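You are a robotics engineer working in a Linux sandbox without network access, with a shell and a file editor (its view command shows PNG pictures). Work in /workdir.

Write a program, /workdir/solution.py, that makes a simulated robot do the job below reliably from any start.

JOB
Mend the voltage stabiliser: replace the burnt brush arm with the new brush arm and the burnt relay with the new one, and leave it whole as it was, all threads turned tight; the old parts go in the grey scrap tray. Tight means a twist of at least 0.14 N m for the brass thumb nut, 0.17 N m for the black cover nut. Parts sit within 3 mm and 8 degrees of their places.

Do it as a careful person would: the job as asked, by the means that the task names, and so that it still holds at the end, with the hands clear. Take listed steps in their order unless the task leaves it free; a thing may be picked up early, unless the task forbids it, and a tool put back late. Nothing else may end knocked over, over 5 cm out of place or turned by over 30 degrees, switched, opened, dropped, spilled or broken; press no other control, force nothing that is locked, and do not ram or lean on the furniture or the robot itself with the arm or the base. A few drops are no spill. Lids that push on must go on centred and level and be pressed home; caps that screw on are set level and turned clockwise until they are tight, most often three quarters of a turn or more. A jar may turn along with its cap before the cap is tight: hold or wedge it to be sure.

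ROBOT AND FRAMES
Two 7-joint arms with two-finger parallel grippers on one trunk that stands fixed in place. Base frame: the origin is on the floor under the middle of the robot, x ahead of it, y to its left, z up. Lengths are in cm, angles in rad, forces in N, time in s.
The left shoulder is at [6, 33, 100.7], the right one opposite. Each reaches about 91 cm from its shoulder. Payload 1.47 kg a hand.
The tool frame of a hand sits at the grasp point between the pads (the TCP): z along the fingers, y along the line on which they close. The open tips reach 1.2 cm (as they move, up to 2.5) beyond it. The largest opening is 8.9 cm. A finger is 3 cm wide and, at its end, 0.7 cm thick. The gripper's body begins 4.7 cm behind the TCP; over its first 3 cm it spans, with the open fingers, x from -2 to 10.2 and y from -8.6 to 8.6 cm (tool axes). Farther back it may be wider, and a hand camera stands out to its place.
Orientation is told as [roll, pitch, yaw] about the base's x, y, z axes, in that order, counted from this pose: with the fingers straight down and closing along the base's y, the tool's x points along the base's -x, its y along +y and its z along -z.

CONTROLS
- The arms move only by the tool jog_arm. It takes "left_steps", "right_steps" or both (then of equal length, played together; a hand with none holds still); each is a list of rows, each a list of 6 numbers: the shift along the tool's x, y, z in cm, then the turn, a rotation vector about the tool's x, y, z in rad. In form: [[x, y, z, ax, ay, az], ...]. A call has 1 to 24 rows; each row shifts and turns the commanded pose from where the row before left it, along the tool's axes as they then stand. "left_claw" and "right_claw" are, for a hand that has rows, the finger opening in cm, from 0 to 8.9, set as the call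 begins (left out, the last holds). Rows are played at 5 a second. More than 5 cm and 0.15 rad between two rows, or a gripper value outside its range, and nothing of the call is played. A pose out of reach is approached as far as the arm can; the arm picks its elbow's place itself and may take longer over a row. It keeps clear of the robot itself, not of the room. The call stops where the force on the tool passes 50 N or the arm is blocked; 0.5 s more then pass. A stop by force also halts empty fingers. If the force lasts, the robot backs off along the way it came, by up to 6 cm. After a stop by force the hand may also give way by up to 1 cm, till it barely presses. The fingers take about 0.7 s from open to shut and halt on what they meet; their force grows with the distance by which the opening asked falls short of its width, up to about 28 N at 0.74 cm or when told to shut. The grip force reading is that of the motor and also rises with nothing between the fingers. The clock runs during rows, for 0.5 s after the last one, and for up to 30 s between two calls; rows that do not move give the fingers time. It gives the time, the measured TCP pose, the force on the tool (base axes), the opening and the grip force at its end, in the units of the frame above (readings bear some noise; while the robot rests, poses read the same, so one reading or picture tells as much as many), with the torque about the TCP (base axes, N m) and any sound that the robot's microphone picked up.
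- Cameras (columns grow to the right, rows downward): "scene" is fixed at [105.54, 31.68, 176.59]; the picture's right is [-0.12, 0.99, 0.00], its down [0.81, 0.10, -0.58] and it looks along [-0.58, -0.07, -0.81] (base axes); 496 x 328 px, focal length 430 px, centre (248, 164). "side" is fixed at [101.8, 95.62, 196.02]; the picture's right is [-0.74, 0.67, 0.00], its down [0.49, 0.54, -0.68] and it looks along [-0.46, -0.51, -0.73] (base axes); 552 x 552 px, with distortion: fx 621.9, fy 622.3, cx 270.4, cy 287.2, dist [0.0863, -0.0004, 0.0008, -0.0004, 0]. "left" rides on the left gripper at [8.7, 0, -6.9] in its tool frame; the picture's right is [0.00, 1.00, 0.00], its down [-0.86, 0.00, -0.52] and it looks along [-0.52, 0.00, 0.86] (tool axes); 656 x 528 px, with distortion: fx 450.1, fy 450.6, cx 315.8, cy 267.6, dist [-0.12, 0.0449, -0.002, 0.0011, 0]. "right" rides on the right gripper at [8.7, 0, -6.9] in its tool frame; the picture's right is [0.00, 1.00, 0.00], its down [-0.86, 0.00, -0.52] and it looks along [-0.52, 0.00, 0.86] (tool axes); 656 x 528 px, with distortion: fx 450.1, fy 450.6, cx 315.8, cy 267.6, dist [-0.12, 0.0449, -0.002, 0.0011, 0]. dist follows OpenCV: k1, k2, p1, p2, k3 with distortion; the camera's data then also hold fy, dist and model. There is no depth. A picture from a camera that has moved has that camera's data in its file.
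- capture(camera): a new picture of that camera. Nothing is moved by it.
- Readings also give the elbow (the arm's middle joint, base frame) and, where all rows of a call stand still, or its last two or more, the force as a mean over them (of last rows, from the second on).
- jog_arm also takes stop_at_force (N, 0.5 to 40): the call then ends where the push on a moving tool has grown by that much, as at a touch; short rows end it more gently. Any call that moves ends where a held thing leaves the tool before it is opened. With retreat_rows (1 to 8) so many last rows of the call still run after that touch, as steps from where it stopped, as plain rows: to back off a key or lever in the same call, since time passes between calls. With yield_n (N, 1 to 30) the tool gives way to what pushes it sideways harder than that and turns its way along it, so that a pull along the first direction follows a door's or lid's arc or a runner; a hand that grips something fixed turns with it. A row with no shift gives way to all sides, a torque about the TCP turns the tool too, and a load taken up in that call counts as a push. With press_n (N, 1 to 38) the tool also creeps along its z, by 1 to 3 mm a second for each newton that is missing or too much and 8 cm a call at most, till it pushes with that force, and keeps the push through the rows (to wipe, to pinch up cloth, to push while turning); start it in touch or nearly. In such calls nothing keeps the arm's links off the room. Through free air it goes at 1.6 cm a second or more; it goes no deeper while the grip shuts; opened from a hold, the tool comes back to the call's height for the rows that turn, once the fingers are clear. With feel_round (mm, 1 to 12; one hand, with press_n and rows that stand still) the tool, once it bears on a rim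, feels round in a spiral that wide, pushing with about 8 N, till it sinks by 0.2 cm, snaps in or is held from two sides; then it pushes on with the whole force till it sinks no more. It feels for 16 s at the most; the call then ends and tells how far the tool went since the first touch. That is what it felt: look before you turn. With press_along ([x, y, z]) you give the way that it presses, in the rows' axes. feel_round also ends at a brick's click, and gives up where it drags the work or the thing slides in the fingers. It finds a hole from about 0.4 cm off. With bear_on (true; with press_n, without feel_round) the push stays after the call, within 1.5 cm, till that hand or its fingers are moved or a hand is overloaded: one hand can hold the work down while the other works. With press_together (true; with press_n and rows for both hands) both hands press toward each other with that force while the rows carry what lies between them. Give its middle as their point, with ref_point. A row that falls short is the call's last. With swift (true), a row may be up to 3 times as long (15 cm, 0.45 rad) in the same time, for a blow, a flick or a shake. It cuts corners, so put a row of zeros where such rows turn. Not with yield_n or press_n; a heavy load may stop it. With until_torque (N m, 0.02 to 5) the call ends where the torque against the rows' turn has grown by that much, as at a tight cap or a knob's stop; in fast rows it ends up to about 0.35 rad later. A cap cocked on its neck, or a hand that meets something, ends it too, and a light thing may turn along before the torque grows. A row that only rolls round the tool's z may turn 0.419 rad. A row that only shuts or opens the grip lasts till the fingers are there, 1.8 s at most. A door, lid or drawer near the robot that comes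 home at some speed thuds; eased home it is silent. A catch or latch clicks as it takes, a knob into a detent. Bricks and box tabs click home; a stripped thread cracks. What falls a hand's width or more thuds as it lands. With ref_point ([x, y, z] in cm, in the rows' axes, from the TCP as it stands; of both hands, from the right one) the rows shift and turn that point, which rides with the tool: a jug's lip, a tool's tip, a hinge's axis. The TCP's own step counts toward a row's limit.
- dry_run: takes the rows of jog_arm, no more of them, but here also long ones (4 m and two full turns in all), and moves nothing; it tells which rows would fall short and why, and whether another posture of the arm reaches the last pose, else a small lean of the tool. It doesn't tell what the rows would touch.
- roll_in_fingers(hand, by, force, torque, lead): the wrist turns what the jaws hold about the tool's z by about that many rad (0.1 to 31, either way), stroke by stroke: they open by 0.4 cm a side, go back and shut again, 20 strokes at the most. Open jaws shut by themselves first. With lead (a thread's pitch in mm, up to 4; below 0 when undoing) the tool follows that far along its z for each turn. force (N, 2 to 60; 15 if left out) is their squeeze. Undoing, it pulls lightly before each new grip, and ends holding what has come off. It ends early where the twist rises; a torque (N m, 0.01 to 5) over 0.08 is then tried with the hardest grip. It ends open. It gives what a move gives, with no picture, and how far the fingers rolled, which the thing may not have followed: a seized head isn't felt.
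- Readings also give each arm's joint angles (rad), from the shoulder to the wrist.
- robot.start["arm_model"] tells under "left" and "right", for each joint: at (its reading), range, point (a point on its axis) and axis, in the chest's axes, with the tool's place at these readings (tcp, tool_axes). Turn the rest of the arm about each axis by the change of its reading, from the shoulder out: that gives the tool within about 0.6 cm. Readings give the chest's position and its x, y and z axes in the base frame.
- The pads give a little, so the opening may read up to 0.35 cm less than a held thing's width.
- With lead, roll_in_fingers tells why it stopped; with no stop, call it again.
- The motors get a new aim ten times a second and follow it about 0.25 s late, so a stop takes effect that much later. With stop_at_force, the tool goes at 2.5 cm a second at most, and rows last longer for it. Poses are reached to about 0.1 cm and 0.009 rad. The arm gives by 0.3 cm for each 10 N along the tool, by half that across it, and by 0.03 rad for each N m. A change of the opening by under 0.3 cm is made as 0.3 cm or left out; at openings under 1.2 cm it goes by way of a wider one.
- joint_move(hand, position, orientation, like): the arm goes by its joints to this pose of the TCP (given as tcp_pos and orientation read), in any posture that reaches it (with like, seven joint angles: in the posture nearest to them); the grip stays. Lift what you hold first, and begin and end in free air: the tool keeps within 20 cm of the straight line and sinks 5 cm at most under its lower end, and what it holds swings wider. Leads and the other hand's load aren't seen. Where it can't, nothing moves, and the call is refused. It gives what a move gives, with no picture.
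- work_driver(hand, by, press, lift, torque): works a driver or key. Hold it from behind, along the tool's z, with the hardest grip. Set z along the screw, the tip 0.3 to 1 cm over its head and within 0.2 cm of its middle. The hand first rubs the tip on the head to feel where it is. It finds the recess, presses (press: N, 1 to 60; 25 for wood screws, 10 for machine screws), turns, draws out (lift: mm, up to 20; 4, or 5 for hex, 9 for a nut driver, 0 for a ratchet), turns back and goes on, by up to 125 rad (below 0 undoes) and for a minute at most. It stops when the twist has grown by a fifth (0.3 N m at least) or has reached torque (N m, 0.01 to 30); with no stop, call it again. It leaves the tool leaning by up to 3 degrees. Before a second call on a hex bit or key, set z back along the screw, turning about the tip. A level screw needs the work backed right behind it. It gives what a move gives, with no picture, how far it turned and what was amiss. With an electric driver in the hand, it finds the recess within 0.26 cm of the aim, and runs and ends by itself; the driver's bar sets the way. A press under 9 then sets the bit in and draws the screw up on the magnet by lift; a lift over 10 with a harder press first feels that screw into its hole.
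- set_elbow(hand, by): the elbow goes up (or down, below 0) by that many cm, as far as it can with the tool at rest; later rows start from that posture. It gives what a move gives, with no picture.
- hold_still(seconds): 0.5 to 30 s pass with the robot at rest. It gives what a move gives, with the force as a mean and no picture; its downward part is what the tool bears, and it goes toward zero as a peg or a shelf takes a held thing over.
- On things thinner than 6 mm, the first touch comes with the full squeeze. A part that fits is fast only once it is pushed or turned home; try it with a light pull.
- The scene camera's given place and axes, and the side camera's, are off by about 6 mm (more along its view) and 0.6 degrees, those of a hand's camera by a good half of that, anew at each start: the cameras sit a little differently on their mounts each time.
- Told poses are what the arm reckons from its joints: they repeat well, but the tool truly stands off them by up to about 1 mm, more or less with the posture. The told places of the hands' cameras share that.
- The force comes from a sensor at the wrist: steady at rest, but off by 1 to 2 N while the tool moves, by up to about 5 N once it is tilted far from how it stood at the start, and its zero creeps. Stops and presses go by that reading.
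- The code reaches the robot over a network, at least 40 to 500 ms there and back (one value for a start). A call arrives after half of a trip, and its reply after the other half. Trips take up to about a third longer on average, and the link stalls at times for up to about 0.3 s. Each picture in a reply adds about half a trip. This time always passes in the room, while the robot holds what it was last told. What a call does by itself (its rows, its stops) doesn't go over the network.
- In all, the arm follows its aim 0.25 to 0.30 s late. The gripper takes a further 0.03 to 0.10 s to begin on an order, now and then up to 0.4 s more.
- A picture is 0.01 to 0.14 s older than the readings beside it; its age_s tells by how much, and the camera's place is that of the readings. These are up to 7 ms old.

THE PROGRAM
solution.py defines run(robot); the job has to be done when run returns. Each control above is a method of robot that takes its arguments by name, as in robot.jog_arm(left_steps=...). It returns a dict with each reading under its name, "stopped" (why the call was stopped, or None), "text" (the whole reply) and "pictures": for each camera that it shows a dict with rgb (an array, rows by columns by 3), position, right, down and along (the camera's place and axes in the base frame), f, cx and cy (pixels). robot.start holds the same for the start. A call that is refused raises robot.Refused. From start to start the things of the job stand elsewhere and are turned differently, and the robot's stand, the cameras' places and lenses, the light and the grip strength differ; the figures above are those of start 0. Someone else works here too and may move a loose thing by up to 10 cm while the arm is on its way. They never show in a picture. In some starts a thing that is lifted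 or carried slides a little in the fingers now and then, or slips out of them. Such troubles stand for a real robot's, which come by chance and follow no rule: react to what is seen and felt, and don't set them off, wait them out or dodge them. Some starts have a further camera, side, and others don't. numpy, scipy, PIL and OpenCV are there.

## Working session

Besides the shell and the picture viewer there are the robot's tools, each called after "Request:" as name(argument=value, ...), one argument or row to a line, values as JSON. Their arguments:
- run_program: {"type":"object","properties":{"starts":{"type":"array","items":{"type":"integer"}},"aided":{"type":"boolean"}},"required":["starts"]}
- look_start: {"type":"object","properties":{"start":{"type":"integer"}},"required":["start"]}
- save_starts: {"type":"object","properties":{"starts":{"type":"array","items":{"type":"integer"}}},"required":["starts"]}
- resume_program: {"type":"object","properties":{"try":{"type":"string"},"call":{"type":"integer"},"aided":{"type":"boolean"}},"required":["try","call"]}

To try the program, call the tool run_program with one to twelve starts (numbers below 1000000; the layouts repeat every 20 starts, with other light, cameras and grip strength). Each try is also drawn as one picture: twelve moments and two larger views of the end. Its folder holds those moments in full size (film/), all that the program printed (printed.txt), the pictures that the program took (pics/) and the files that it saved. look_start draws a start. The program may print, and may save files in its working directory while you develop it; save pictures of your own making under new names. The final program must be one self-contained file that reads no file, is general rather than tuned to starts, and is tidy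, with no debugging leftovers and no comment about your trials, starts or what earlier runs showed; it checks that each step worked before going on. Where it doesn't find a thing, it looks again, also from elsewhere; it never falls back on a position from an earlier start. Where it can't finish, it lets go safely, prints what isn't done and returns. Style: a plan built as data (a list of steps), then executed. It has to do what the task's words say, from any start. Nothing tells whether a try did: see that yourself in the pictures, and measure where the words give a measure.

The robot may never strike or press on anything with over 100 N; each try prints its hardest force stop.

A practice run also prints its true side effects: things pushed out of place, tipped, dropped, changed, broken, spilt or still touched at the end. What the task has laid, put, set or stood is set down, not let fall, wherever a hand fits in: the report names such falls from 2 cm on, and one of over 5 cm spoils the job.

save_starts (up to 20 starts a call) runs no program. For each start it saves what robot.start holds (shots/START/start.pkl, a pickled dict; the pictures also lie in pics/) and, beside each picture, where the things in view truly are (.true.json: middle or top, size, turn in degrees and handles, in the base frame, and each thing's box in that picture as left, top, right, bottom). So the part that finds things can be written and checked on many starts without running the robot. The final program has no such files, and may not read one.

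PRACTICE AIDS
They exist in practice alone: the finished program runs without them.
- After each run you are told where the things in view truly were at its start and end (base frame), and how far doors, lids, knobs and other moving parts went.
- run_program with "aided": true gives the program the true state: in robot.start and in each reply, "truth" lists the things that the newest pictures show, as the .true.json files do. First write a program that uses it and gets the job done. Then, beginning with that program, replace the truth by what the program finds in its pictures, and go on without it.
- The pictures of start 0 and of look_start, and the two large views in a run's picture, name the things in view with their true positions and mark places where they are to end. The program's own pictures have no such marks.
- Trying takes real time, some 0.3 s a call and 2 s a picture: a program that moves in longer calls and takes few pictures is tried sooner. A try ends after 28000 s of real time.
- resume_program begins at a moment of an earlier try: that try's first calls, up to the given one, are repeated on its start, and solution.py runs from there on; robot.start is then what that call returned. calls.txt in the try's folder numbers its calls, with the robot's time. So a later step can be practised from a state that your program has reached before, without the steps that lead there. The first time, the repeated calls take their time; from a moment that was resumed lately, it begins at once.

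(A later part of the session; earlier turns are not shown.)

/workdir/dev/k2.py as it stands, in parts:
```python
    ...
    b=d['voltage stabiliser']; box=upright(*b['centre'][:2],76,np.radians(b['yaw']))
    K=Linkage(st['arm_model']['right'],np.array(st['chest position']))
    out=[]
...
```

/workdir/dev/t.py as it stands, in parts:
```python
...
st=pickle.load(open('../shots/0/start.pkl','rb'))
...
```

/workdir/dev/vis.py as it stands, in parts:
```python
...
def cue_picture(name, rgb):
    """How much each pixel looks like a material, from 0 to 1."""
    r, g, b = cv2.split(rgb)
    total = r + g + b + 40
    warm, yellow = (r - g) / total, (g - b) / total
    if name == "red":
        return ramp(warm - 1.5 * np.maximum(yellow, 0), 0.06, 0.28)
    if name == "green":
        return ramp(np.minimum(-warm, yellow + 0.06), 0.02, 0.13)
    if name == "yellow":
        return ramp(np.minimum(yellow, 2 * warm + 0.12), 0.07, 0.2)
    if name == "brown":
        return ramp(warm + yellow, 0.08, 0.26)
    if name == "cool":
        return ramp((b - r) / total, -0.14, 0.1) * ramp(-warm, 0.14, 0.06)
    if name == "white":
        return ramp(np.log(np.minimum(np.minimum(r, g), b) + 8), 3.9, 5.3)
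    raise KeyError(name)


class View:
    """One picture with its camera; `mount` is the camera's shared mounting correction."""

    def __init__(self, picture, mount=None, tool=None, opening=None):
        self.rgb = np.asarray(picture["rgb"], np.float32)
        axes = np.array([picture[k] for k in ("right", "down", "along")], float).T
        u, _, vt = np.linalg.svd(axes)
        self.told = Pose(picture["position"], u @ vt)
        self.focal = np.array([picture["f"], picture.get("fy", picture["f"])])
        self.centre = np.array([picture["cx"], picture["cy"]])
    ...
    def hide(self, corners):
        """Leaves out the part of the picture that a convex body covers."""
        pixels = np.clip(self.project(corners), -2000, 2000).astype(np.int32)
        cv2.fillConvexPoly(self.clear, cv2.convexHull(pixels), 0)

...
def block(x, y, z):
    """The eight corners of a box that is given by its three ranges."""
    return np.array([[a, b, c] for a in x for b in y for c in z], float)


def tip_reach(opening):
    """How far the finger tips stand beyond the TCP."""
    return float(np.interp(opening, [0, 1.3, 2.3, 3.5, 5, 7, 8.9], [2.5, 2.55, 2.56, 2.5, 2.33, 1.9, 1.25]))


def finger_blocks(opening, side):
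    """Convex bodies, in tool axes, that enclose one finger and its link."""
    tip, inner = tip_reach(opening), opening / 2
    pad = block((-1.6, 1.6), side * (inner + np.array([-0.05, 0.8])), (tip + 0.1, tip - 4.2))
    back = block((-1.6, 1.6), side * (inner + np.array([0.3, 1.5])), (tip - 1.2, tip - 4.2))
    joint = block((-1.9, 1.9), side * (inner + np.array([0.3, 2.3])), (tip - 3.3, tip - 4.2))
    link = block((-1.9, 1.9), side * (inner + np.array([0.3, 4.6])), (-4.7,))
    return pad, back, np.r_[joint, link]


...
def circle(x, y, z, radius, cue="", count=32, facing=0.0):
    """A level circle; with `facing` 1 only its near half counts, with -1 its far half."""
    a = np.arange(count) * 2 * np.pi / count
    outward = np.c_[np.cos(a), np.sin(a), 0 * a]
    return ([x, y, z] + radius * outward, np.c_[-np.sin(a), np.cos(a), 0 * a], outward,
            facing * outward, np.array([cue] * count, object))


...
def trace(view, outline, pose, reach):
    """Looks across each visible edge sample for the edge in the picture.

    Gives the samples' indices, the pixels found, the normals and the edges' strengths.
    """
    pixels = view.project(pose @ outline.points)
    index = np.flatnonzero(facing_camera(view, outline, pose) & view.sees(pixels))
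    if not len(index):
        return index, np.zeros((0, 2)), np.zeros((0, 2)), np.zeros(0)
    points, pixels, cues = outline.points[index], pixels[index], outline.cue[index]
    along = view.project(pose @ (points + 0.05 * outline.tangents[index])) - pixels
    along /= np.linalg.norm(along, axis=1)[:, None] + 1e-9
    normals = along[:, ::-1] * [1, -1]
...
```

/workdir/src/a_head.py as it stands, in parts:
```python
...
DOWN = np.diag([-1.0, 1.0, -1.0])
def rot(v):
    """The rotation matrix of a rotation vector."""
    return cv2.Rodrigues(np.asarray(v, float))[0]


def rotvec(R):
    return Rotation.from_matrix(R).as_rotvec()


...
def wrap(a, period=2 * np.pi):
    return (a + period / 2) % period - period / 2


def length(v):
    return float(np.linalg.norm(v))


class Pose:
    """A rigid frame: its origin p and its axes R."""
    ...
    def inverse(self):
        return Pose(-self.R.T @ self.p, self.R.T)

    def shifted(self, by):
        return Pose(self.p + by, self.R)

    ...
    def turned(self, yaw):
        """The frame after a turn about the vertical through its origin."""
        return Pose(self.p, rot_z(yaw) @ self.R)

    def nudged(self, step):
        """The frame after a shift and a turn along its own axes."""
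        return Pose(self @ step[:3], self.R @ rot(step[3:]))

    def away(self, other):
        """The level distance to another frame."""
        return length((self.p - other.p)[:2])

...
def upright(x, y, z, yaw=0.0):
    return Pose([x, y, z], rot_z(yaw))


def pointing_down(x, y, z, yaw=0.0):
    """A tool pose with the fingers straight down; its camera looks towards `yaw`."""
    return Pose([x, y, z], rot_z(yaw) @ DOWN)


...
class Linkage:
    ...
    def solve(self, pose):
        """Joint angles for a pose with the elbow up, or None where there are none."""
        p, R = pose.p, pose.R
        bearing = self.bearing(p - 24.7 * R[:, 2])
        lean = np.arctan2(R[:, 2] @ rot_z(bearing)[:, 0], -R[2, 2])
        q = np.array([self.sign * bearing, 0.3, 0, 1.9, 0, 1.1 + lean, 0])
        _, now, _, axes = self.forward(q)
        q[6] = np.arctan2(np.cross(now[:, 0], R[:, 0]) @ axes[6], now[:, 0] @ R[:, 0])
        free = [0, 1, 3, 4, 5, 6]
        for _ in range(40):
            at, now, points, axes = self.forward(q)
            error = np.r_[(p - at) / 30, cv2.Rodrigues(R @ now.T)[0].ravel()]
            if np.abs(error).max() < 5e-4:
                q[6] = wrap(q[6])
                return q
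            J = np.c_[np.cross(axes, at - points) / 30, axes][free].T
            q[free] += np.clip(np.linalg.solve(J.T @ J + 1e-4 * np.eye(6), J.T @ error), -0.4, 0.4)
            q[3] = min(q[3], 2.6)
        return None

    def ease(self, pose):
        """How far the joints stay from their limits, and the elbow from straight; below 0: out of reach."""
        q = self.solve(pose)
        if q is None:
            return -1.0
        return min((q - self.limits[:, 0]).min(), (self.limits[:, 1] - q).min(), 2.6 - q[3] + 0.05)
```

```bash
cd /workdir/src
python - <<'E'
s=open('a_head.py').read()
s=s.replace("q[3] = min(q[3], 2.6)","q[3] = np.clip(q[3], 0.5, 3.1)").replace("2.6 - q[3] + 0.05)","q[3] - 0.5)")
open('a_head.py','w').write(s)
E
cat > b_vision.py <<'E'


# ---------------------------------------------------------------- pictures


def ramp(value, low, high):
    return np.clip((value - low) / (high - low), 0, 1)


def cue_picture(name, rgb):
    """How much each pixel looks like a material, from 0 to 1."""
    r, g, b = cv2.split(rgb)
    total = r + g + b + 40
    warm, yellow = (r - g) / total, (g - b) / total
    if name == "red":
        return ramp(warm - 1.5 * np.maximum(yellow, 0), 0.06, 0.28)
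    if name == "green":
        return ramp(np.minimum(-warm, yellow + 0.06), 0.02, 0.13)
    if name == "yellow":
        return ramp(np.minimum(yellow, 2 * warm + 0.12), 0.07, 0.2)
    if name == "brown":
        return ramp(warm + yellow, 0.1, 0.26)
    if name == "cool":
        return ramp(-warm - yellow, -0.1, 0.04) * ramp(-warm, 0.14, 0.06)
    if name == "white":
        return ramp(np.log(np.minimum(np.minimum(r, g), b) + 8), 3.9, 5.3)
    if name == "dark":
        return ramp(np.log(np.maximum(np.maximum(r, g), b) + 8), 5.1, 4.3)
    if name == "wood":
        return ramp(warm + yellow, 0.0, 0.04) * ramp(warm, 0.2, 0.15) * ramp(total, 460, 380)
    raise KeyError(name)


def block(x, y, z):
    """The eight corners of a box that is given by its three ranges."""
    return np.array([[a, b, c] for a in x for b in y for c in z], float)


def tip_reach(opening):
    """How far the finger tips stand beyond the TCP."""
    return float(np.interp(opening, [0, 1.3, 2.3, 3.5, 5, 7, 8.9], [2.5, 2.55, 2.56, 2.5, 2.33, 1.9, 1.25]))


def finger_blocks(opening, side):
    """Convex bodies, in tool axes, that enclose one finger and its link."""
    tip, inner = tip_reach(opening), opening / 2
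    pad = block((-1.6, 1.6), side * (inner + np.array([-0.03, 0.8])), (tip + 0.1, tip - 4.2))
    back = block((-1.6, 1.6), side * (inner + np.array([0.3, 1.5])), (tip - 1.2, tip - 4.2))
    joint = block((-1.9, 1.9), side * (inner + np.array([0.3, 2.3])), (tip - 3.3, tip - 4.2))
    link = block((-1.9, 1.9), side * (inner + np.array([0.3, 4.6])), (-4.7,))
    return pad, back, np.r_[joint, link]


class View:
    """One picture with its camera; `mount` is the camera's shared mounting correction."""

    def __init__(self, picture, mount=None):
        self.rgb = np.asarray(picture["rgb"], np.float32)
        u, _, vt = np.linalg.svd(np.array([picture[k] for k in ("right", "down", "along")], float).T)
        self.told = Pose(picture["position"], u @ vt)
        self.focal = np.array([picture["f"], picture.get("fy", picture["f"])])
        self.centre = np.array([picture["cx"], picture["cy"]])
        self.dist = np.array(picture.get("dist", np.zeros(5)), float)
        self.mount = np.zeros(6) if mount is None else mount
        self.tool = None
        self.cues = {}
        self.clear = np.zeros(self.rgb.shape[:2], np.uint8)
        self.clear[3:-3, 3:-3] = 1

    @property
    def camera(self):
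        return self.told.nudged(self.mount)

    def hide(self, corners):
        """Leaves out the part of the picture that a convex body covers."""
        cv2.fillConvexPoly(self.clear, cv2.convexHull(self.project(corners).astype(np.int32)), 0)
        return self

    def project(self, points, camera=None):
        camera = camera or self.camera
        local = (points - camera.p) @ camera.R
        depth = np.maximum(local[..., 2], 0.5)
        x, y = np.clip(local[..., 0] / depth, -1.3, 1.3), np.clip(local[..., 1] / depth, -1.3, 1.3)
        k1, k2, p1, p2, k3 = self.dist
        r2 = x * x + y * y
        gain = 1 + r2 * (k1 + r2 * (k2 + r2 * k3))
        bent = [x * gain + 2 * p1 * x * y + p2 * (r2 + 2 * x * x),
                y * gain + 2 * p2 * x * y + p1 * (r2 + 2 * y * y)]
        return np.stack(bent, -1) * self.focal + self.centre

    def cue(self, name):
        """The picture of a material; "-name" gives its opposite."""
        if name not in self.cues:
            self.cues[name] = (1 - self.cue(name[1:]) if name[0] == "-"
                               else cue_picture(name, cv2.GaussianBlur(self.rgb, (0, 0), 0.8)))
        return self.cues[name]

    @staticmethod
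    def sample(picture, pixels):
        grid = pixels.reshape(-1, 2).astype(np.float32)
        grid = np.pad(grid, ((0, 1024 - len(grid) % 1024), (0, 0))).reshape(-1, 1024, 2)
        values = cv2.remap(picture, grid, None, cv2.INTER_LINEAR, borderMode=cv2.BORDER_REPLICATE)
        values = values.reshape(-1, *picture.shape[2:])[:pixels.size // 2]
        return values.reshape(pixels.shape[:-1] + picture.shape[2:])

    def sees(self, pixels):
        return self.sample(self.clear, pixels) > 0

    def materials(self, cues, pixels):
        """For each sample (the last axis but one), how much its pixel looks like its material."""
        values = np.zeros(pixels.shape[:-1])
        for cue in set(cues) - {""}:
            values[..., cues == cue] = self.sample(self.cue(cue), pixels[..., cues == cue, :])
        return values


# ---------------------------------------------------------------- edge models


class Samples:
    """Points on a thing, each with a tangent, the side that is outside, and a material.

    On an edge, the material is the one that lies inside ("": any contrast). A sample with `facing`
    counts only while that direction faces the camera.
    """

    def __init__(self, *pieces):
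        self.pieces = pieces
        self.points, self.tangents, self.outward, self.facing, self.cue = (
            np.concatenate(column) for column in zip(*pieces))

    def shown(self, view, pose):
        towards = pose.inverse() @ view.camera.p - self.points
        return np.sum(towards * self.facing, 1) >= 0


def spots(cue, *points, facing=(0, 0, 0), tangent=(0, 0, 0), outward=(0, 0, 0)):
    def each(v):
        return np.tile(np.array(v, float), (len(points), 1))
    return np.array(points, float), each(tangent), each(outward), each(facing), np.array([cue] * len(points), object)


def edge(a, b, outward, cue="", facing=(0, 0, 0), gap=0.2):
    a, b = np.array(a, float), np.array(b, float)
    span = length(b - a)
    margin = min(0.12 / span, 0.2)
    points = a + np.linspace(margin, 1 - margin, max(3, int(span / gap)))[:, None] * (b - a)
    return spots(cue, *points, facing=facing, tangent=(b - a) / span, outward=outward)


def rectangle(x, y, z, cue="", facing=0, gap=0.2, corner=0.0):
    """A level rectangle; with `facing` 1 only its near sides count, with -1 its far sides."""
    (x0, x1), (y0, y1) = x, y
    sides = [((x0 + corner, y0), (x1 - corner, y0), (0, -1, 0)), ((x0 + corner, y1), (x1 - corner, y1), (0, 1, 0)),
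             ((x0, y0 + corner), (x0, y1 - corner), (-1, 0, 0)), ((x1, y0 + corner), (x1, y1 - corner), (1, 0, 0))]
    return [edge((*a, z), (*b, z), out, cue, facing * np.array(out), gap) for a, b, out in sides]


def circle(x, y, z, radius, cue="", facing=0, count=32):
    """A level circle; with `facing` 1 only its near half counts, with -1 its far half."""
    a = (np.arange(count) + 0.5) * 2 * np.pi / count
    outward = np.c_[np.cos(a), np.sin(a), 0 * a]
    return ([x, y, z] + radius * outward, np.c_[-np.sin(a), np.cos(a), 0 * a], outward,
            facing * outward, np.array([cue] * count, object))


def trace(view, edges, pose, reach):
    """Looks across each visible edge sample for the edge in the picture.

    Gives the samples' indices, the pixels found, the normals and the edges' strengths.
    """
    pixels = view.project(pose @ edges.points)
    index = np.flatnonzero(edges.shown(view, pose) & view.sees(pixels))
    if not len(index):
        return index, np.zeros((0, 2)), np.zeros((0, 2)), np.zeros(0)
    points, pixels, cues = edges.points[index], pixels[index], edges.cue[index]
    along = view.project(pose @ (points + 0.05 * edges.tangents[index])) - pixels
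    along /= np.linalg.norm(along, axis=1)[:, None] + 1e-9
    normals = along[:, ::-1] * [1, -1]
    outside = view.project(pose @ (points + 0.05 * edges.outward[index])) - pixels
    normals *= np.where(np.sum(normals * outside, 1) < 0, -1, 1)[:, None]
    offsets = np.arange(-reach - 2, reach + 2.01, 0.5)
    grid = pixels[:, None] + offsets[:, None] * normals[:, None]
    colours = sum(view.sample(view.rgb, grid + k * along[:, None]) for k in (-1.3, 0, 1.3)) / 3
    colours = gaussian_filter1d(colours, 1.2, axis=1)
    slope = np.linalg.norm(colours[:, 2:] - colours[:, :-2], axis=2)
    strength = slope / (np.linalg.norm(colours[:, 1:-1], axis=2) + 60)
    material = np.pad(view.materials(cues, grid.swapaxes(0, 1)).T, ((0, 0), (3, 3)), mode="edge")
    merit = np.minimum(strength, 0.1) + 0.1 * strength
    merit *= 0.25 + 1.5 * np.clip(material[:, :-8] - material[:, 8:], -0.16, 0.5)
    peak = np.zeros_like(slope, bool)
    peak[:, 1:-1] = (slope[:, 1:-1] > slope[:, :-2]) & (slope[:, 1:-1] >= slope[:, 2:])
    inner = offsets[1:-1]
    merit *= peak * (np.abs(inner) <= reach) * view.sees(grid[:, 1:-1]) / (1 + (inner / reach) ** 2)
    best = np.clip(merit.argmax(1), 1, len(inner) - 2)
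    rows = np.arange(len(index))
    before, top, after = (slope[rows, best + k] for k in (-1, 0, 1))
    shift = inner[best] + 0.25 * np.clip((before - after) / np.minimum(before - 2 * top + after, -1e-6), -1, 1)
    weight = ramp(strength[rows, best], 0.008, 0.04) * (merit[rows, best] > 0)
    return index, pixels + shift[:, None] * normals, normals, weight


def fit(views, edges, pose, free=(0, 1, 5), reaches=(8, 5, 3, 2), axes=None, calibrate=False):
    """Moves an edge model onto the edges in the views.

    `free` lists the shifts (0 to 2) and turns (3 to 5) that may change, along the base's axes or
    the given ones. With `calibrate` the views' camera mount is corrected along with it.
    Gives the pose and the share of the visible edge samples that then lie on an edge.
    """
    free = list(free)
    axes = np.eye(3) if axes is None else axes
    count = len(free) + 6 * calibrate
    scale = np.where(np.r_[free, np.arange(6 * calibrate)] < 3, 1.0, 0.1)

    def moved(x):
        step = np.zeros(6)
        step[free] = x[:len(free)]
        return Pose(pose.p + axes @ step[:3], rot(axes @ step[3:]) @ pose.R)

    def misses(x):
        thing, gaps = moved(x), []
        for view, (index, found, normals, _) in zip(views, traces):
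            camera = view.told.nudged(view.mount + (x[-6:] if calibrate else 0))
            gaps.append(np.sum(normals * (view.project(thing @ edges.points[index], camera) - found), 1))
        return np.concatenate(gaps)

    for reach in reaches:
        traces = [trace(view, edges, pose, reach) for view in views]
        strength = np.concatenate([t[3] for t in traces])
        if strength.sum() < 6:
            return pose, 0.0
        base = misses(np.zeros(count))
        J = np.array([(misses(step) - base) / 1e-3 for step in np.diag(scale) * 1e-3]).T
        x = np.zeros(count)
        for spread in np.geomspace(reach, max(0.5, reach / 6), 6):
            weight = strength / (1 + ((base + J @ x) / spread) ** 2) ** 2
            x = -np.linalg.solve(J.T @ (J * weight[:, None]) + 2.0 * np.eye(count), J.T @ (weight * base))
        pose = moved(x * scale)
        if calibrate:
            views[0].mount += (x * scale)[-6:]
    hits = np.minimum(2 * strength, 1) * (np.abs(base + J @ x) < 1.2)
    return pose, float(hits.sum() / max(len(hits), 0.25 * len(edges.points)))


def likeness(view, marks, pose, shifts=np.zeros((1, 3))):
    """How well the materials match a thing at a pose and at shifts of it, from -1 to 1."""
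    pixels = view.project(pose @ marks.points + shifts[:, None])
    counted = view.sees(pixels) & marks.shown(view, pose)
    values = (2 * view.materials(marks.cue, pixels) - 1) * counted
    groups = [marks.cue == cue for cue in set(marks.cue)]
    return np.mean([values[:, g].sum(1) / np.maximum(counted[:, g].sum(1), 0.3 * g.sum()) for g in groups], 0)


def search(view, shape, seed, span, keep=4):
    """The likeliest poses of a thing within a span of a seed, at the seed's height and slant."""
    step = shape.size / 9
    line = np.arange(-int(span / step), int(span / step) + 1) * step
    shifts = np.stack(np.meshgrid(line, line, [0.0]), -1).reshape(-1, 3)
    shifts = shifts[view.sees(view.project(seed.p + shifts)) | (np.linalg.norm(shifts, axis=1) < 2 * shape.size)]
    period = shape.period if seed.tilt < 0.05 else 2 * np.pi
    found = []
    for yaw in np.arange(0, max(period, 0.1) - 0.01, np.pi / 18):
        pose = seed.turned(yaw)
        score = likeness(view, shape.marks, pose, shifts)
        found += [(score[k], pose.shifted(shifts[k])) for k in np.argsort(-score)[:60 if period == 0 else 8]]
    chosen = []
    for score, pose in sorted(found, key=lambda f: -f[0]):
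        if score > 0.1 and all(pose.away(c) > 2.2 * step or length(rotvec(c.R.T @ pose.R)) > 0.3 for c in chosen):
            chosen.append(pose)
        if len(chosen) == keep:
            break
    return chosen


def match(views, shape, starts, free=(0, 1, 5), slack=0.3, axes=None):
    """The best fit from some starting poses that are off by about `slack`, with its grade from 0 to 1."""
    best = (None, 0.0)
    for start in starts:
        reach = np.clip(slack * views[0].focal[0] / length(views[0].camera.p - start.p), 3, 24)
        pose, share = fit(views, shape.edges, start, free, np.geomspace(reach, 2, 5).round(), axes)
        colour = max(likeness(view, shape.marks, pose)[0] for view in views)
        grade = share * ramp(colour, -0.1, 0.4)
        if grade > best[1]:
            best = (pose, grade)
    return best


def around(pose, by):
    """A pose and four others beside it."""
    return [pose.shifted([x, y, 0]) for x, y in ((0, 0), (by, 0), (-by, 0), (0, by), (0, -by))]
E
cat > c_things.py <<'E'


# ---------------------------------------------------------------- the things of the job

# A shape's frame lies at its foot, with x along its long side. `corners` enclose it, `size` is its
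# radius, and it looks the same after a turn by `period` (0: after any turn).
Shape = namedtuple("Shape", "edges marks corners size period")

WALL_TOP, COVER_TOP, STUD_TOP = 8.8, 9.0, 10.2
PITCH = 0.1


def nut_shape(radius, height, cue):
    edges = Samples(circle(0, 0, height, radius, cue, -1), circle(0, 0, height, radius, "", 1, 12),
                    circle(0, 0, 0, radius, cue, 1, 20), circle(0, 0, height, 0.27, count=16))
    marks = Samples(circle(0, 0, height, 0.7 * radius, cue, count=8), circle(0, 0, 0.4, radius, cue, 1, 6),
                    circle(0, 0, height, 1.35 * radius, "-" + cue, -1, 10),
                    circle(0, 0, 0, 1.35 * radius, "-" + cue, 1, 10))
    return Shape(edges, marks, block((-radius, radius), (-radius, radius), (0, height)), 1.8, 0)


def arm_shape(cue):
    edges = Samples(*rectangle((-0.9, 4), (-0.8, 0.8), 1, cue, -1), *rectangle((-0.9, 4), (-0.8, 0.8), 1, "", 1),
                    *rectangle((-0.9, 4), (-0.8, 0.8), 0, cue, 1, 0.4),
                    *rectangle((2.1, 3.8), (-0.3, 0.3), 1.02, "yellow", gap=0.12),
                    circle(0, 0, 1, 0.27, count=12), circle(1.2, 0, 1, 0.21, count=12))
    marks = Samples(spots(cue, *[(x, y, 1) for x in (-0.6, 0.6, 1.7, 3.6) for y in (-0.55, 0.55)]),
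                    spots("-dark", (2.4, 0, 1), (3, 0, 1), (3.5, 0, 1)),
                    spots("dark", (1.2, 0, 1)),
                    *rectangle((-1.4, 4.5), (-1.3, 1.3), 1, "-" + cue, -1, 1.5),
                    *rectangle((-1.4, 4.5), (-1.3, 1.3), 0, "-" + cue, 1, 1.5))
    return Shape(edges, marks, block((-0.9, 4), (-0.8, 0.8), (-0.6, 1)), 2.5, 2 * np.pi)


def relay_shape():
    x, y = (-1.4, 1.4), (-1.05, 1.05)
    edges = Samples(*rectangle(x, y, 3.3, "brown", -1, 0.15), *rectangle(x, y, 3.3, "", 1, 0.15),
                    *rectangle(x, y, 0, "brown", 1, 0.15))
    marks = Samples(*rectangle((-1.2, 1.2), (-0.85, 0.85), 3.3, "brown", gap=1), *rectangle(x, y, 0.6, "brown", 1, 1),
                    *rectangle((-1.9, 1.9), (-1.55, 1.55), 3.3, "-brown", -1, 1),
                    *rectangle((-1.9, 1.9), (-1.55, 1.55), 0, "-brown", 1, 1))
    return Shape(edges, marks, block(x, y, (-0.8, 3.3)), 2.4, np.pi)


def tray_shape(half_x, half_y, height, cue):
    x, y = np.array([-half_x, half_x]), np.array([-half_y, half_y])
    edges = Samples(*rectangle(x, y, height, cue, -1, 0.3, 1), *rectangle(x, y, 0, cue, 1, 0.3, 1))
    marks = Samples(*rectangle(x * 0.82, y * 0.82, height / 2, cue, gap=3),
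                    *rectangle(x * 1.18, y * 1.18, height, "-" + cue, -1, 3),
                    *rectangle(x * 1.18, y * 1.18, 0, "-" + cue, 1, 3))
    return Shape(edges, marks, block(x, y, (0, height)), 8.5, np.pi)


def cover_shape():
    x, y = (-8.55, 8.55), (-6.1, 6.1)
    edges = Samples(*rectangle(x, y, COVER_TOP, "red", gap=0.25, corner=0.3))
    marks = Samples(*rectangle((-7.4, 7.4), (-5, 5), COVER_TOP, "red", gap=3),
                    spots("dark", (-2.5, 0, 12), (0, 0, 12), (2.5, 0, 12)),
                    *rectangle((-9.7, 9.7), (-7.2, 7.2), COVER_TOP, "-red", -1, 3),
                    spots("-red", *[(a, b, COVER_TOP) for a in (-6, 0, 6) for b in (-7.2, 7.2)]))
    return Shape(edges, marks, block(x, y, (0.8, 12)), 9.0, np.pi)


def chassis_shape():
    walls = [piece for y in ((-6, -5.7), (5.7, 6)) for piece in rectangle((-8.2, 8.2), y, WALL_TOP, "white", gap=0.45)]
    edges = Samples(*walls, circle(-2.6, 0.4, 5.02, 2.88, count=40), circle(-2.6, 0.4, 5.6, 1.7, "white", -1))
    marks = Samples(circle(-2.6, 0.4, 5, 3.1, "brown", count=10), circle(-2.6, 0.4, 5, 4.9, "-brown", -1, 12),
                    spots("white", *[(a, b, 7.5) for a in (-7, -3.5, 0, 3.5, 7) for b in (-5.85, 5.85)]),
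                    *rectangle((-9.4, 9.4), (-7, 7), WALL_TOP, "-white", -1, 3))
    return Shape(edges, marks, block((-8.2, 8.2), (-6, 6), (0, STUD_TOP)), 7.0, 2 * np.pi)


BLACK_NUT, BRASS_NUT, RELAY = nut_shape(1.17, 1.6, "cool"), nut_shape(1.08, 1.5, "brown"), relay_shape()
SHAPES = {"cover": cover_shape(), "chassis": chassis_shape(),
          "spares tray": tray_shape(5.5, 7, 1.6, "green"), "scrap tray": tray_shape(6.5, 5.5, 2.8, "cool"),
          "first cover nut": BLACK_NUT, "second cover nut": BLACK_NUT, "brass nut": BRASS_NUT,
          "burnt arm": arm_shape("dark"), "new arm": arm_shape("white"), "burnt relay": RELAY, "new relay": RELAY}

# Where the parts belong: the thing that bears them, and their place on it.
SEATS = {"cover": ("chassis", upright(0, 0, 0)),
         "first cover nut": ("cover", upright(7, 4, COVER_TOP)),
         "second cover nut": ("cover", upright(-7, -4, COVER_TOP)),
         "brass nut": ("chassis", upright(-2.6, 0.4, 6.6)),
         "burnt arm": ("chassis", upright(-2.6, 0.4, 5.6)), "new arm": ("chassis", upright(-2.6, 0.4, 5.6)),
         "burnt relay": ("chassis", upright(4.8, -0.8, 3.3)), "new relay": ("chassis", upright(4.8, -0.8, 3.3))}

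# How the parts are held: the tool's pose in their frame, their width there, and the opening around them.
Grip = namedtuple("Grip", "pose width opening")
BLACK_GRIP, ARM_GRIP = Grip(pointing_down(0, 0, 2.85), 2.35, 3.4), Grip(pointing_down(1, 0, 2.78), 1.6, 2.7)
RELAY_GRIP = Grip(pointing_down(0, 0, 3.6, -np.pi / 2), 2.8, 3.8)
GRIPS = {"cover": Grip(pointing_down(0, 0, 12.7), 1.4, 3.4),
         "first cover nut": BLACK_GRIP, "second cover nut": BLACK_GRIP,
         "brass nut": Grip(pointing_down(0, 0, 2.82), 2.15, 3.2),
         "burnt arm": ARM_GRIP, "new arm": ARM_GRIP, "burnt relay": RELAY_GRIP, "new relay": RELAY_GRIP}
E
cd /workdir/dev; cat > off.py <<'E'
import pickle,time,glob,sys,json
for f in ('a_head.py','b_vision.py','c_things.py'): exec(open('/workdir/src/'+f).read())
from PIL import Image,ImageDraw
np.set_printoptions(precision=3,suppress=True,linewidth=160)
def load(run): return pickle.load(open(f'/workdir/runs/{run}/shots.pkl','rb'))
def mkview(s,mount=None):
    h=s['cam']; st=s['state']; v=View(s['pic'],mount)
    if h in('left','right'):
        v.tool=Pose(st[h+'_tcp_pos'],Rotation.from_euler('xyz',st[h+'_orientation']).as_matrix()@DOWN)
        for side in(-1,1):
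            for c in finger_blocks(st[h+'_width'],side): v.hide(v.tool@c)
    return v
def tru(shots,name):
    for s in shots:
        for t in s['truth'] or []:
            if t['name']==name: return t
def draw(view,items,scale=1,crop=None,mask=True):
    im=np.clip(view.rgb,0,255).astype(np.uint8).copy()
    if mask: im[view.clear==0]=im[view.clear==0]//2+np.array([0,0,60],np.uint8)
    x0,y0=0,0
    if crop is not None:
        if np.isscalar(crop):
            o,p=items[0]; c=view.project(p@o.points.mean(0)); x0,y0=int(np.clip(c[0]-crop/2,0,max(0,im.shape[1]-crop))),int(np.clip(c[1]-crop/2,0,max(0,im.shape[0]-crop))); crop=(x0,y0,x0+crop,y0+crop)
        x0,y0=crop[:2]; im=im[crop[1]:crop[3],crop[0]:crop[2]]
    im=cv2.resize(im,None,fx=scale,fy=scale,interpolation=cv2.INTER_CUBIC if scale>=1 else cv2.INTER_AREA)
    for o,p in items:
        if p is None: continue
        px=view.project(p@o.points)[o.shown(view,p)]
        for x,y in (px-[x0,y0]+0.5)*scale-0.5: cv2.circle(im,(int(round(x)),int(round(y))),1 if scale>1.5 else 0,(0,255,255),-1)
    return im
def sheet(ims,cols,name='/workdir/pics/m.png',labels=None):
    h=max(i.shape[0] for i in ims);w=max(i.shape[1] for i in ims)
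    W=Image.new('RGB',(w*cols,h*((len(ims)+cols-1)//cols)))
    for k,i in enumerate(ims):
        im=Image.fromarray(i)
        if labels: ImageDraw.Draw(im).text((3,3),str(labels[k]),fill=(255,255,0))
        W.paste(im,(k%cols*w,k//cols*h))
    W.save(name)
def sp(p): return 'None' if p is None else f"({p.p[0]:.2f},{p.p[1]:.2f},{p.p[2]:.2f} y{np.degrees(p.yaw):.1f} t{np.degrees(p.tilt):.1f})"
E
cat > g4.py <<'E'
from off import *
ims=[]
for s in (0,4,21,42,68,97):
    A=load(f'007_start{s}'); V=[mkview(a) for a in A[:6]]
    for name,tn,vs in (('cover','red steel cover',(0,1,2)),('spares tray','green spares tray',(0,1,2)),('scrap tray','grey scrap tray',(0,2,3)),('new relay','new relay',(0,4,5)),('new arm','new brush arm',(0,4,5))):
        t=tru(A,tn); out=[]; t0=time.time(); sh=SHAPES[name]
        for k in vs:
            big=sh.size>5
            seed=upright(55,5,76) if big else upright(t['centre'][0]+3,t['centre'][1]-4,77.7 if 'relay' in name else 77.4)
            p,g=match([V[k]],sh,search(V[k],sh,seed,55 if big else 12),(0,1,2,5),sh.size/6)
            c=p@sh.corners.mean(0) if p else None
            out.append('None' if p is None else f"{g:.2f} e{np.hypot(*(c[:2]-t['centre'][:2])):.1f} z{p.p[2]-seed.p[2]:.1f} y{np.degrees(wrap(p.yaw-np.radians(t['yaw']),sh.period)):.0f}")
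        print(s,name,out,round(time.time()-t0,1))
    ims+=[(np.dstack([V[k].cue('wood')]*3)*255).astype(np.uint8)[::2,::2] for k in(0,1)]
sheet(ims,4)
E
python g4.py
```

```text
0 cover ['0.47 e24.0 z0.1 y13', '0.88 e0.4 z-0.7 y-1', '0.93 e0.4 z1.5 y-1'] 1.2
0 spares tray ['1.00 e1.9 z-1.2 y-0', '0.82 e1.0 z-1.7 y0', '0.92 e0.5 z0.5 y-0'] 1.4
0 scrap tray ['0.80 e0.9 z-0.7 y0', '1.00 e0.5 z1.0 y-0', '0.79 e1.4 z-0.7 y0'] 1.2
0 new relay ['None', '1.00 e0.6 z-0.7 y0', '0.98 e0.6 z-0.8 y-0'] 1.4
0 new arm ['0.38 e2.8 z0.4 y-91', '1.00 e0.5 z-0.6 y0', '1.00 e0.5 z-0.6 y-0'] 2.1
4 cover ['0.54 e17.2 z1.8 y-2', '0.95 e0.5 z0.9 y0', '1.00 e0.1 z-0.3 y0'] 1.0
4 spares tray ['0.95 e0.4 z0.0 y-0', '0.63 e5.2 z-0.3 y0', '0.91 e0.6 z-1.3 y-0'] 1.2
4 scrap tray ['0.86 e1.3 z3.3 y90', '1.00 e0.6 z-1.1 y0', '0.80 e2.1 z-2.4 y-90'] 1.1
4 new relay ['1.00 e0.4 z0.0 y0', '0.97 e0.4 z-0.1 y0', '1.00 e0.2 z-0.1 y0'] 1.6
4 new arm ['0.43 e2.8 z-0.4 y-94', '0.97 e0.4 z0.1 y0', '0.32 e3.7 z-0.2 y180'] 2.2
21 cover ['0.59 e56.0 z-1.2 y44', '0.99 e0.5 z-0.0 y-0', '0.83 e0.7 z0.2 y0'] 1.3
21 spares tray ['0.88 e0.8 z-1.2 y0', '0.74 e1.1 z-0.8 y1', '0.86 e0.4 z-0.7 y0'] 1.5
21 scrap tray ['0.91 e0.3 z-1.1 y-0', '1.00 e0.6 z-1.4 y1', '0.73 e0.3 z-0.5 y0'] 1.4
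21 new relay ['1.00 e0.3 z-0.7 y0', '0.96 e0.4 z-0.4 y0', '1.00 e0.4 z-0.5 y1'] 1.3
21 new arm ['0.55 e8.3 z-0.4 y-1', '1.00 e0.5 z-0.3 y1', '1.00 e0.5 z-0.2 y0'] 1.8
42 cover ['0.35 e20.7 z-0.8 y-74', '0.74 e0.9 z-0.2 y1', '0.96 e1.9 z1.5 y0'] 0.9
42 spares tray ['0.98 e0.3 z0.1 y-0', '0.88 e0.4 z-0.3 y0', '0.87 e1.1 z0.3 y-0'] 1.0
42 scrap tray ['0.85 e3.2 z-3.2 y90', '1.00 e1.4 z0.9 y-1', '0.74 e0.3 z0.1 y-1'] 0.9
42 new relay ['0.96 e0.3 z0.1 y-1', '1.00 e0.3 z0.1 y-0', '1.00 e0.2 z0.0 y-0'] 1.3
42 new arm ['0.98 e0.2 z0.2 y-0', '1.00 e0.2 z0.2 y-0', '1.00 e0.1 z0.3 y-1'] 1.9
68 cover ['0.78 e1.1 z-0.2 y-0', '0.98 e0.2 z-0.2 y-0', '0.97 e0.5 z-0.3 y0'] 0.9
68 spares tray ['0.99 e0.2 z-0.6 y-0', '0.15 e1.4 z-1.3 y4', '0.96 e0.5 z-1.1 y-0'] 1.1
68 scrap tray ['1.00 e0.3 z-0.7 y-0', '1.00 e0.6 z-0.6 y-0', '0.89 e1.0 z-0.5 y-0'] 1.0
68 new relay ['0.94 e0.2 z-0.7 y-0', '1.00 e0.1 z-0.5 y-0', '0.99 e0.2 z-0.6 y-0'] 1.4
68 new arm ['0.74 e1.0 z-0.2 y-0', '1.00 e0.0 z-0.4 y-0', '1.00 e0.2 z-0.4 y-0'] 2.0
97 cover ['0.74 e4.3 z0.6 y1', '0.88 e0.6 z0.2 y-0', '0.87 e1.1 z0.6 y0'] 1.2
97 spares tray ['0.75 e0.9 z-0.8 y0', '0.73 e2.0 z-0.9 y0', '0.81 e0.9 z0.7 y1'] 1.4
97 scrap tray ['1.00 e25.9 z-3.2 y22', '0.93 e2.6 z-5.1 y90', '0.81 e0.9 z-0.5 y0'] 1.2
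97 new relay ['0.95 e0.1 z-0.8 y-0', '1.00 e0.1 z-0.4 y1', '0.98 e0.1 z-0.6 y0'] 1.3
97 new arm ['0.54 e13.3 z0.7 y-3', '1.00 e0.1 z-0.3 y1', '0.40 e3.7 z-0.5 y-179'] 1.8
```

View /workdir/pics/m.png

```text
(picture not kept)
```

```bash
cd /workdir/dev; cat > g5.py <<'E'
from off import *
def parts(view,marks,pose):
    px=view.project(pose@marks.points); c=view.sees(px)&marks.shown(view,pose); v=view.materials(marks.cue,px)
    return {k:(round(float(v[(marks.cue==k)&c].mean()),2) if ((marks.cue==k)&c).any() else None,int(((marks.cue==k)&c).sum())) for k in sorted(set(marks.cue))}
for s,name,tn,k in ((4,'new arm','new brush arm',5),(97,'new arm','new brush arm',5),(4,'new arm','new brush arm',0),(97,'scrap tray','grey scrap tray',0),(4,'scrap tray','grey scrap tray',0),(21,'cover','red steel cover',0)):
    A=load(f'007_start{s}'); v=mkview(A[k]); t=tru(A,tn); sh=SHAPES[name]; big=sh.size>5
    seed=upright(55,5,76) if big else upright(t['centre'][0]+3,t['centre'][1]-4,77.4)
    T=upright(*t['centre'][:2],seed.p[2],np.radians(t['yaw'])); T=Pose(T@(-sh.corners.mean(0)*[1,1,0]),T.R)
    p,g=match([v],sh,around(T,0.4),(0,1,2,5),sh.size/6)
    print(s,name,'true',sp(p),round(g,2),p and parts(v,sh.marks,p))
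    for c in search(v,sh,seed,55 if big else 12):
        p,g=match([v],sh,[c],(0,1,2,5),sh.size/6); print('    ',sp(c),round(likeness(v,sh.marks,c)[0],2),'->',sp(p),round(g,2),p and parts(v,sh.marks,p))
E
python g5.py
```

```text
4 new arm true (66.66,-11.61,77.48 y-71.9 t0.0) 0.96 {'-dark': (1.0, 3), '-white': (0.59, 12), 'dark': (0.17, 1), 'white': (1.0, 8)}
     (66.69,-10.99,77.40 y110.0 t0.0) 0.72 -> (66.68,-11.05,77.24 y107.6 t0.0) 0.32 {'-dark': (1.0, 3), '-white': (0.71, 12), 'dark': (1.0, 1), 'white': (0.72, 8)}
     (65.86,-11.27,77.40 y90.0 t0.0) 0.65 -> (66.02,-11.20,77.39 y94.8 t0.0) 0.28 {'-dark': (0.98, 3), '-white': (0.59, 12), 'dark': (1.0, 1), 'white': (0.58, 8)}
     (66.41,-8.49,77.40 y-80.0 t0.0) 0.64 -> (66.43,-7.91,78.93 y-78.8 t0.0) 0.31 {'-dark': (0.97, 3), '-white': (0.7, 12), 'dark': (1.0, 1), 'white': (0.69, 8)}
     (65.86,-8.77,77.40 y-70.0 t0.0) 0.63 -> (66.09,-8.06,78.83 y-73.1 t0.0) 0.28 {'-dark': (0.99, 3), '-white': (0.69, 12), 'dark': (1.0, 1), 'white': (0.71, 8)}
97 new arm true (60.52,-7.10,77.00 y-91.6 t0.0) 1.0 {'-dark': (1.0, 3), '-white': (0.73, 12), 'dark': (0.54, 1), 'white': (1.0, 8)}
     (61.73,-6.59,77.40 y-170.0 t0.0) 0.7 -> (61.71,-6.86,76.71 y-170.8 t0.0) 0.28 {'-dark': (0.99, 3), '-white': (0.75, 12), 'dark': (0.89, 1), 'white': (0.67, 8)}
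     (60.62,-6.31,77.40 y90.0 t0.0) 0.69 -> (60.54,-6.53,76.89 y89.2 t0.0) 0.4 {'-dark': (1.0, 3), '-white': (0.76, 12), 'dark': (1.0, 1), 'white': (0.65, 8)}
     (60.07,-6.87,77.40 y-70.0 t0.0) 0.64 -> (59.96,-7.51,76.45 y-69.5 t0.0) 0.33 {'-dark': (1.0, 3), '-white': (0.68, 12), 'dark': (0.47, 1), 'white': (0.87, 8)}
     (60.90,-6.87,77.40 y-110.0 t0.0) 0.63 -> (60.58,-7.20,76.84 y-101.6 t0.0) 0.39 {'-dark': (1.0, 3), '-white': (0.72, 12), 'dark': (0.39, 1), 'white': (0.89, 8)}
4 new arm true (66.67,-12.07,77.63 y-71.7 t0.0) 0.79 {'-dark': (1.0, 3), '-white': (0.58, 12), 'dark': (0.02, 1), 'white': (1.0, 8)}
     (65.86,-12.10,77.40 y-160.0 t0.0) 0.61 -> (66.11,-12.14,77.04 y-165.9 t0.0) 0.43 {'-dark': (1.0, 3), '-white': (0.48, 12), 'dark': (0.99, 1), 'white': (0.65, 8)}
     (65.58,-12.10,77.40 y180.0 t0.0) 0.59 -> (65.22,-12.34,78.01 y-179.5 t0.0) 0.37 {'-dark': (1.0, 3), '-white': (0.52, 12), 'dark': (1.0, 1), 'white': (0.63, 8)}
     (65.30,-11.27,77.40 y-150.0 t0.0) 0.59 -> (65.35,-11.36,77.60 y-155.9 t0.0) 0.42 {'-dark': (1.0, 3), '-white': (0.62, 12), 'dark': (1.0, 1), 'white': (0.56, 8)}
     (60.02,-13.77,77.40 y10.0 t0.0) 0.56 -> (59.89,-13.66,77.58 y7.7 t0.0) 0.41 {'-dark': (0.99, 3), '-white': (0.73, 12), 'dark': (1.0, 1), 'white': (0.4, 8)}
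97 scrap tray true (58.23,-24.52,75.49 y-111.7 t0.0) 0.73 {'-cool': (0.73, 18), 'cool': (1.0, 12)}
     (56.89,-24.28,76.00 y70.0 t0.0) 0.74 -> (58.23,-24.52,75.49 y68.3 t0.0) 0.73 {'-cool': (0.73, 18), 'cool': (1.0, 12)}
     (35.17,-2.56,76.00 y90.0 t0.0) 0.78 -> (34.89,-2.55,76.19 y90.1 t0.0) 0.56 {'-cool': (0.87, 8), 'cool': (1.0, 6)}
     (35.17,-8.22,76.00 y90.0 t0.0) 0.73 -> (34.95,-8.68,75.79 y90.0 t0.0) 0.57 {'-cool': (0.76, 9), 'cool': (1.0, 6)}
     (35.17,-12.00,76.00 y90.0 t0.0) 0.73 -> (35.39,-11.84,72.84 y90.1 t0.0) 1.0 {'-cool': (0.75, 9), 'cool': (1.0, 7)}
4 scrap tray true (65.84,-28.77,75.99 y-88.8 t0.0) 0.78 {'-cool': (0.97, 18), 'cool': (0.89, 12)}
     (66.33,-29.00,76.00 y90.0 t0.0) 0.88 -> (65.84,-28.77,75.99 y91.2 t0.0) 0.78 {'-cool': (0.97, 18), 'cool': (0.89, 12)}
     (66.33,-30.89,76.00 y0.0 t0.0) 0.71 -> (71.27,-32.67,69.52 y1.1 t0.0) 0.73 {'-cool': (0.79, 18), 'cool': (0.88, 12)}
     (66.33,-28.06,76.00 y0.0 t0.0) 0.73 -> (64.57,-27.54,79.34 y1.0 t0.0) 0.86 {'-cool': (0.97, 18), 'cool': (0.52, 12)}
     (66.33,-28.06,76.00 y170.0 t0.0) 0.66 -> (69.44,-28.01,72.08 y-178.8 t0.0) 0.74 {'-cool': (0.79, 18), 'cool': (0.91, 12)}
21 cover true None 0.0 None
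     (58.00,5.00,76.00 y140.0 t0.0) 0.36 -> (58.18,5.21,75.90 y140.8 t0.0) 0.28 {'-red': (1.0, 7), 'dark': (0.93, 2), 'red': (0.0, 3)}
     (48.00,-15.00,76.00 y90.0 t0.0) 0.34 -> (49.06,-15.44,74.79 y90.2 t0.0) 0.59 {'-red': (1.0, 20), 'dark': (0.96, 3), 'red': (0.0, 14)}
     (48.00,-20.00,76.00 y90.0 t0.0) 0.34 -> (49.06,-19.64,74.84 y90.2 t0.0) 0.3 {'-red': (1.0, 20), 'dark': (0.91, 3), 'red': (0.0, 14)}
     (49.00,1.00,76.00 y80.0 t0.0) 0.34 -> (48.77,0.55,76.78 y80.0 t0.0) 0.11 {'-red': (1.0, 9), 'dark': (0.6, 2), 'red': (0.01, 8)}
```

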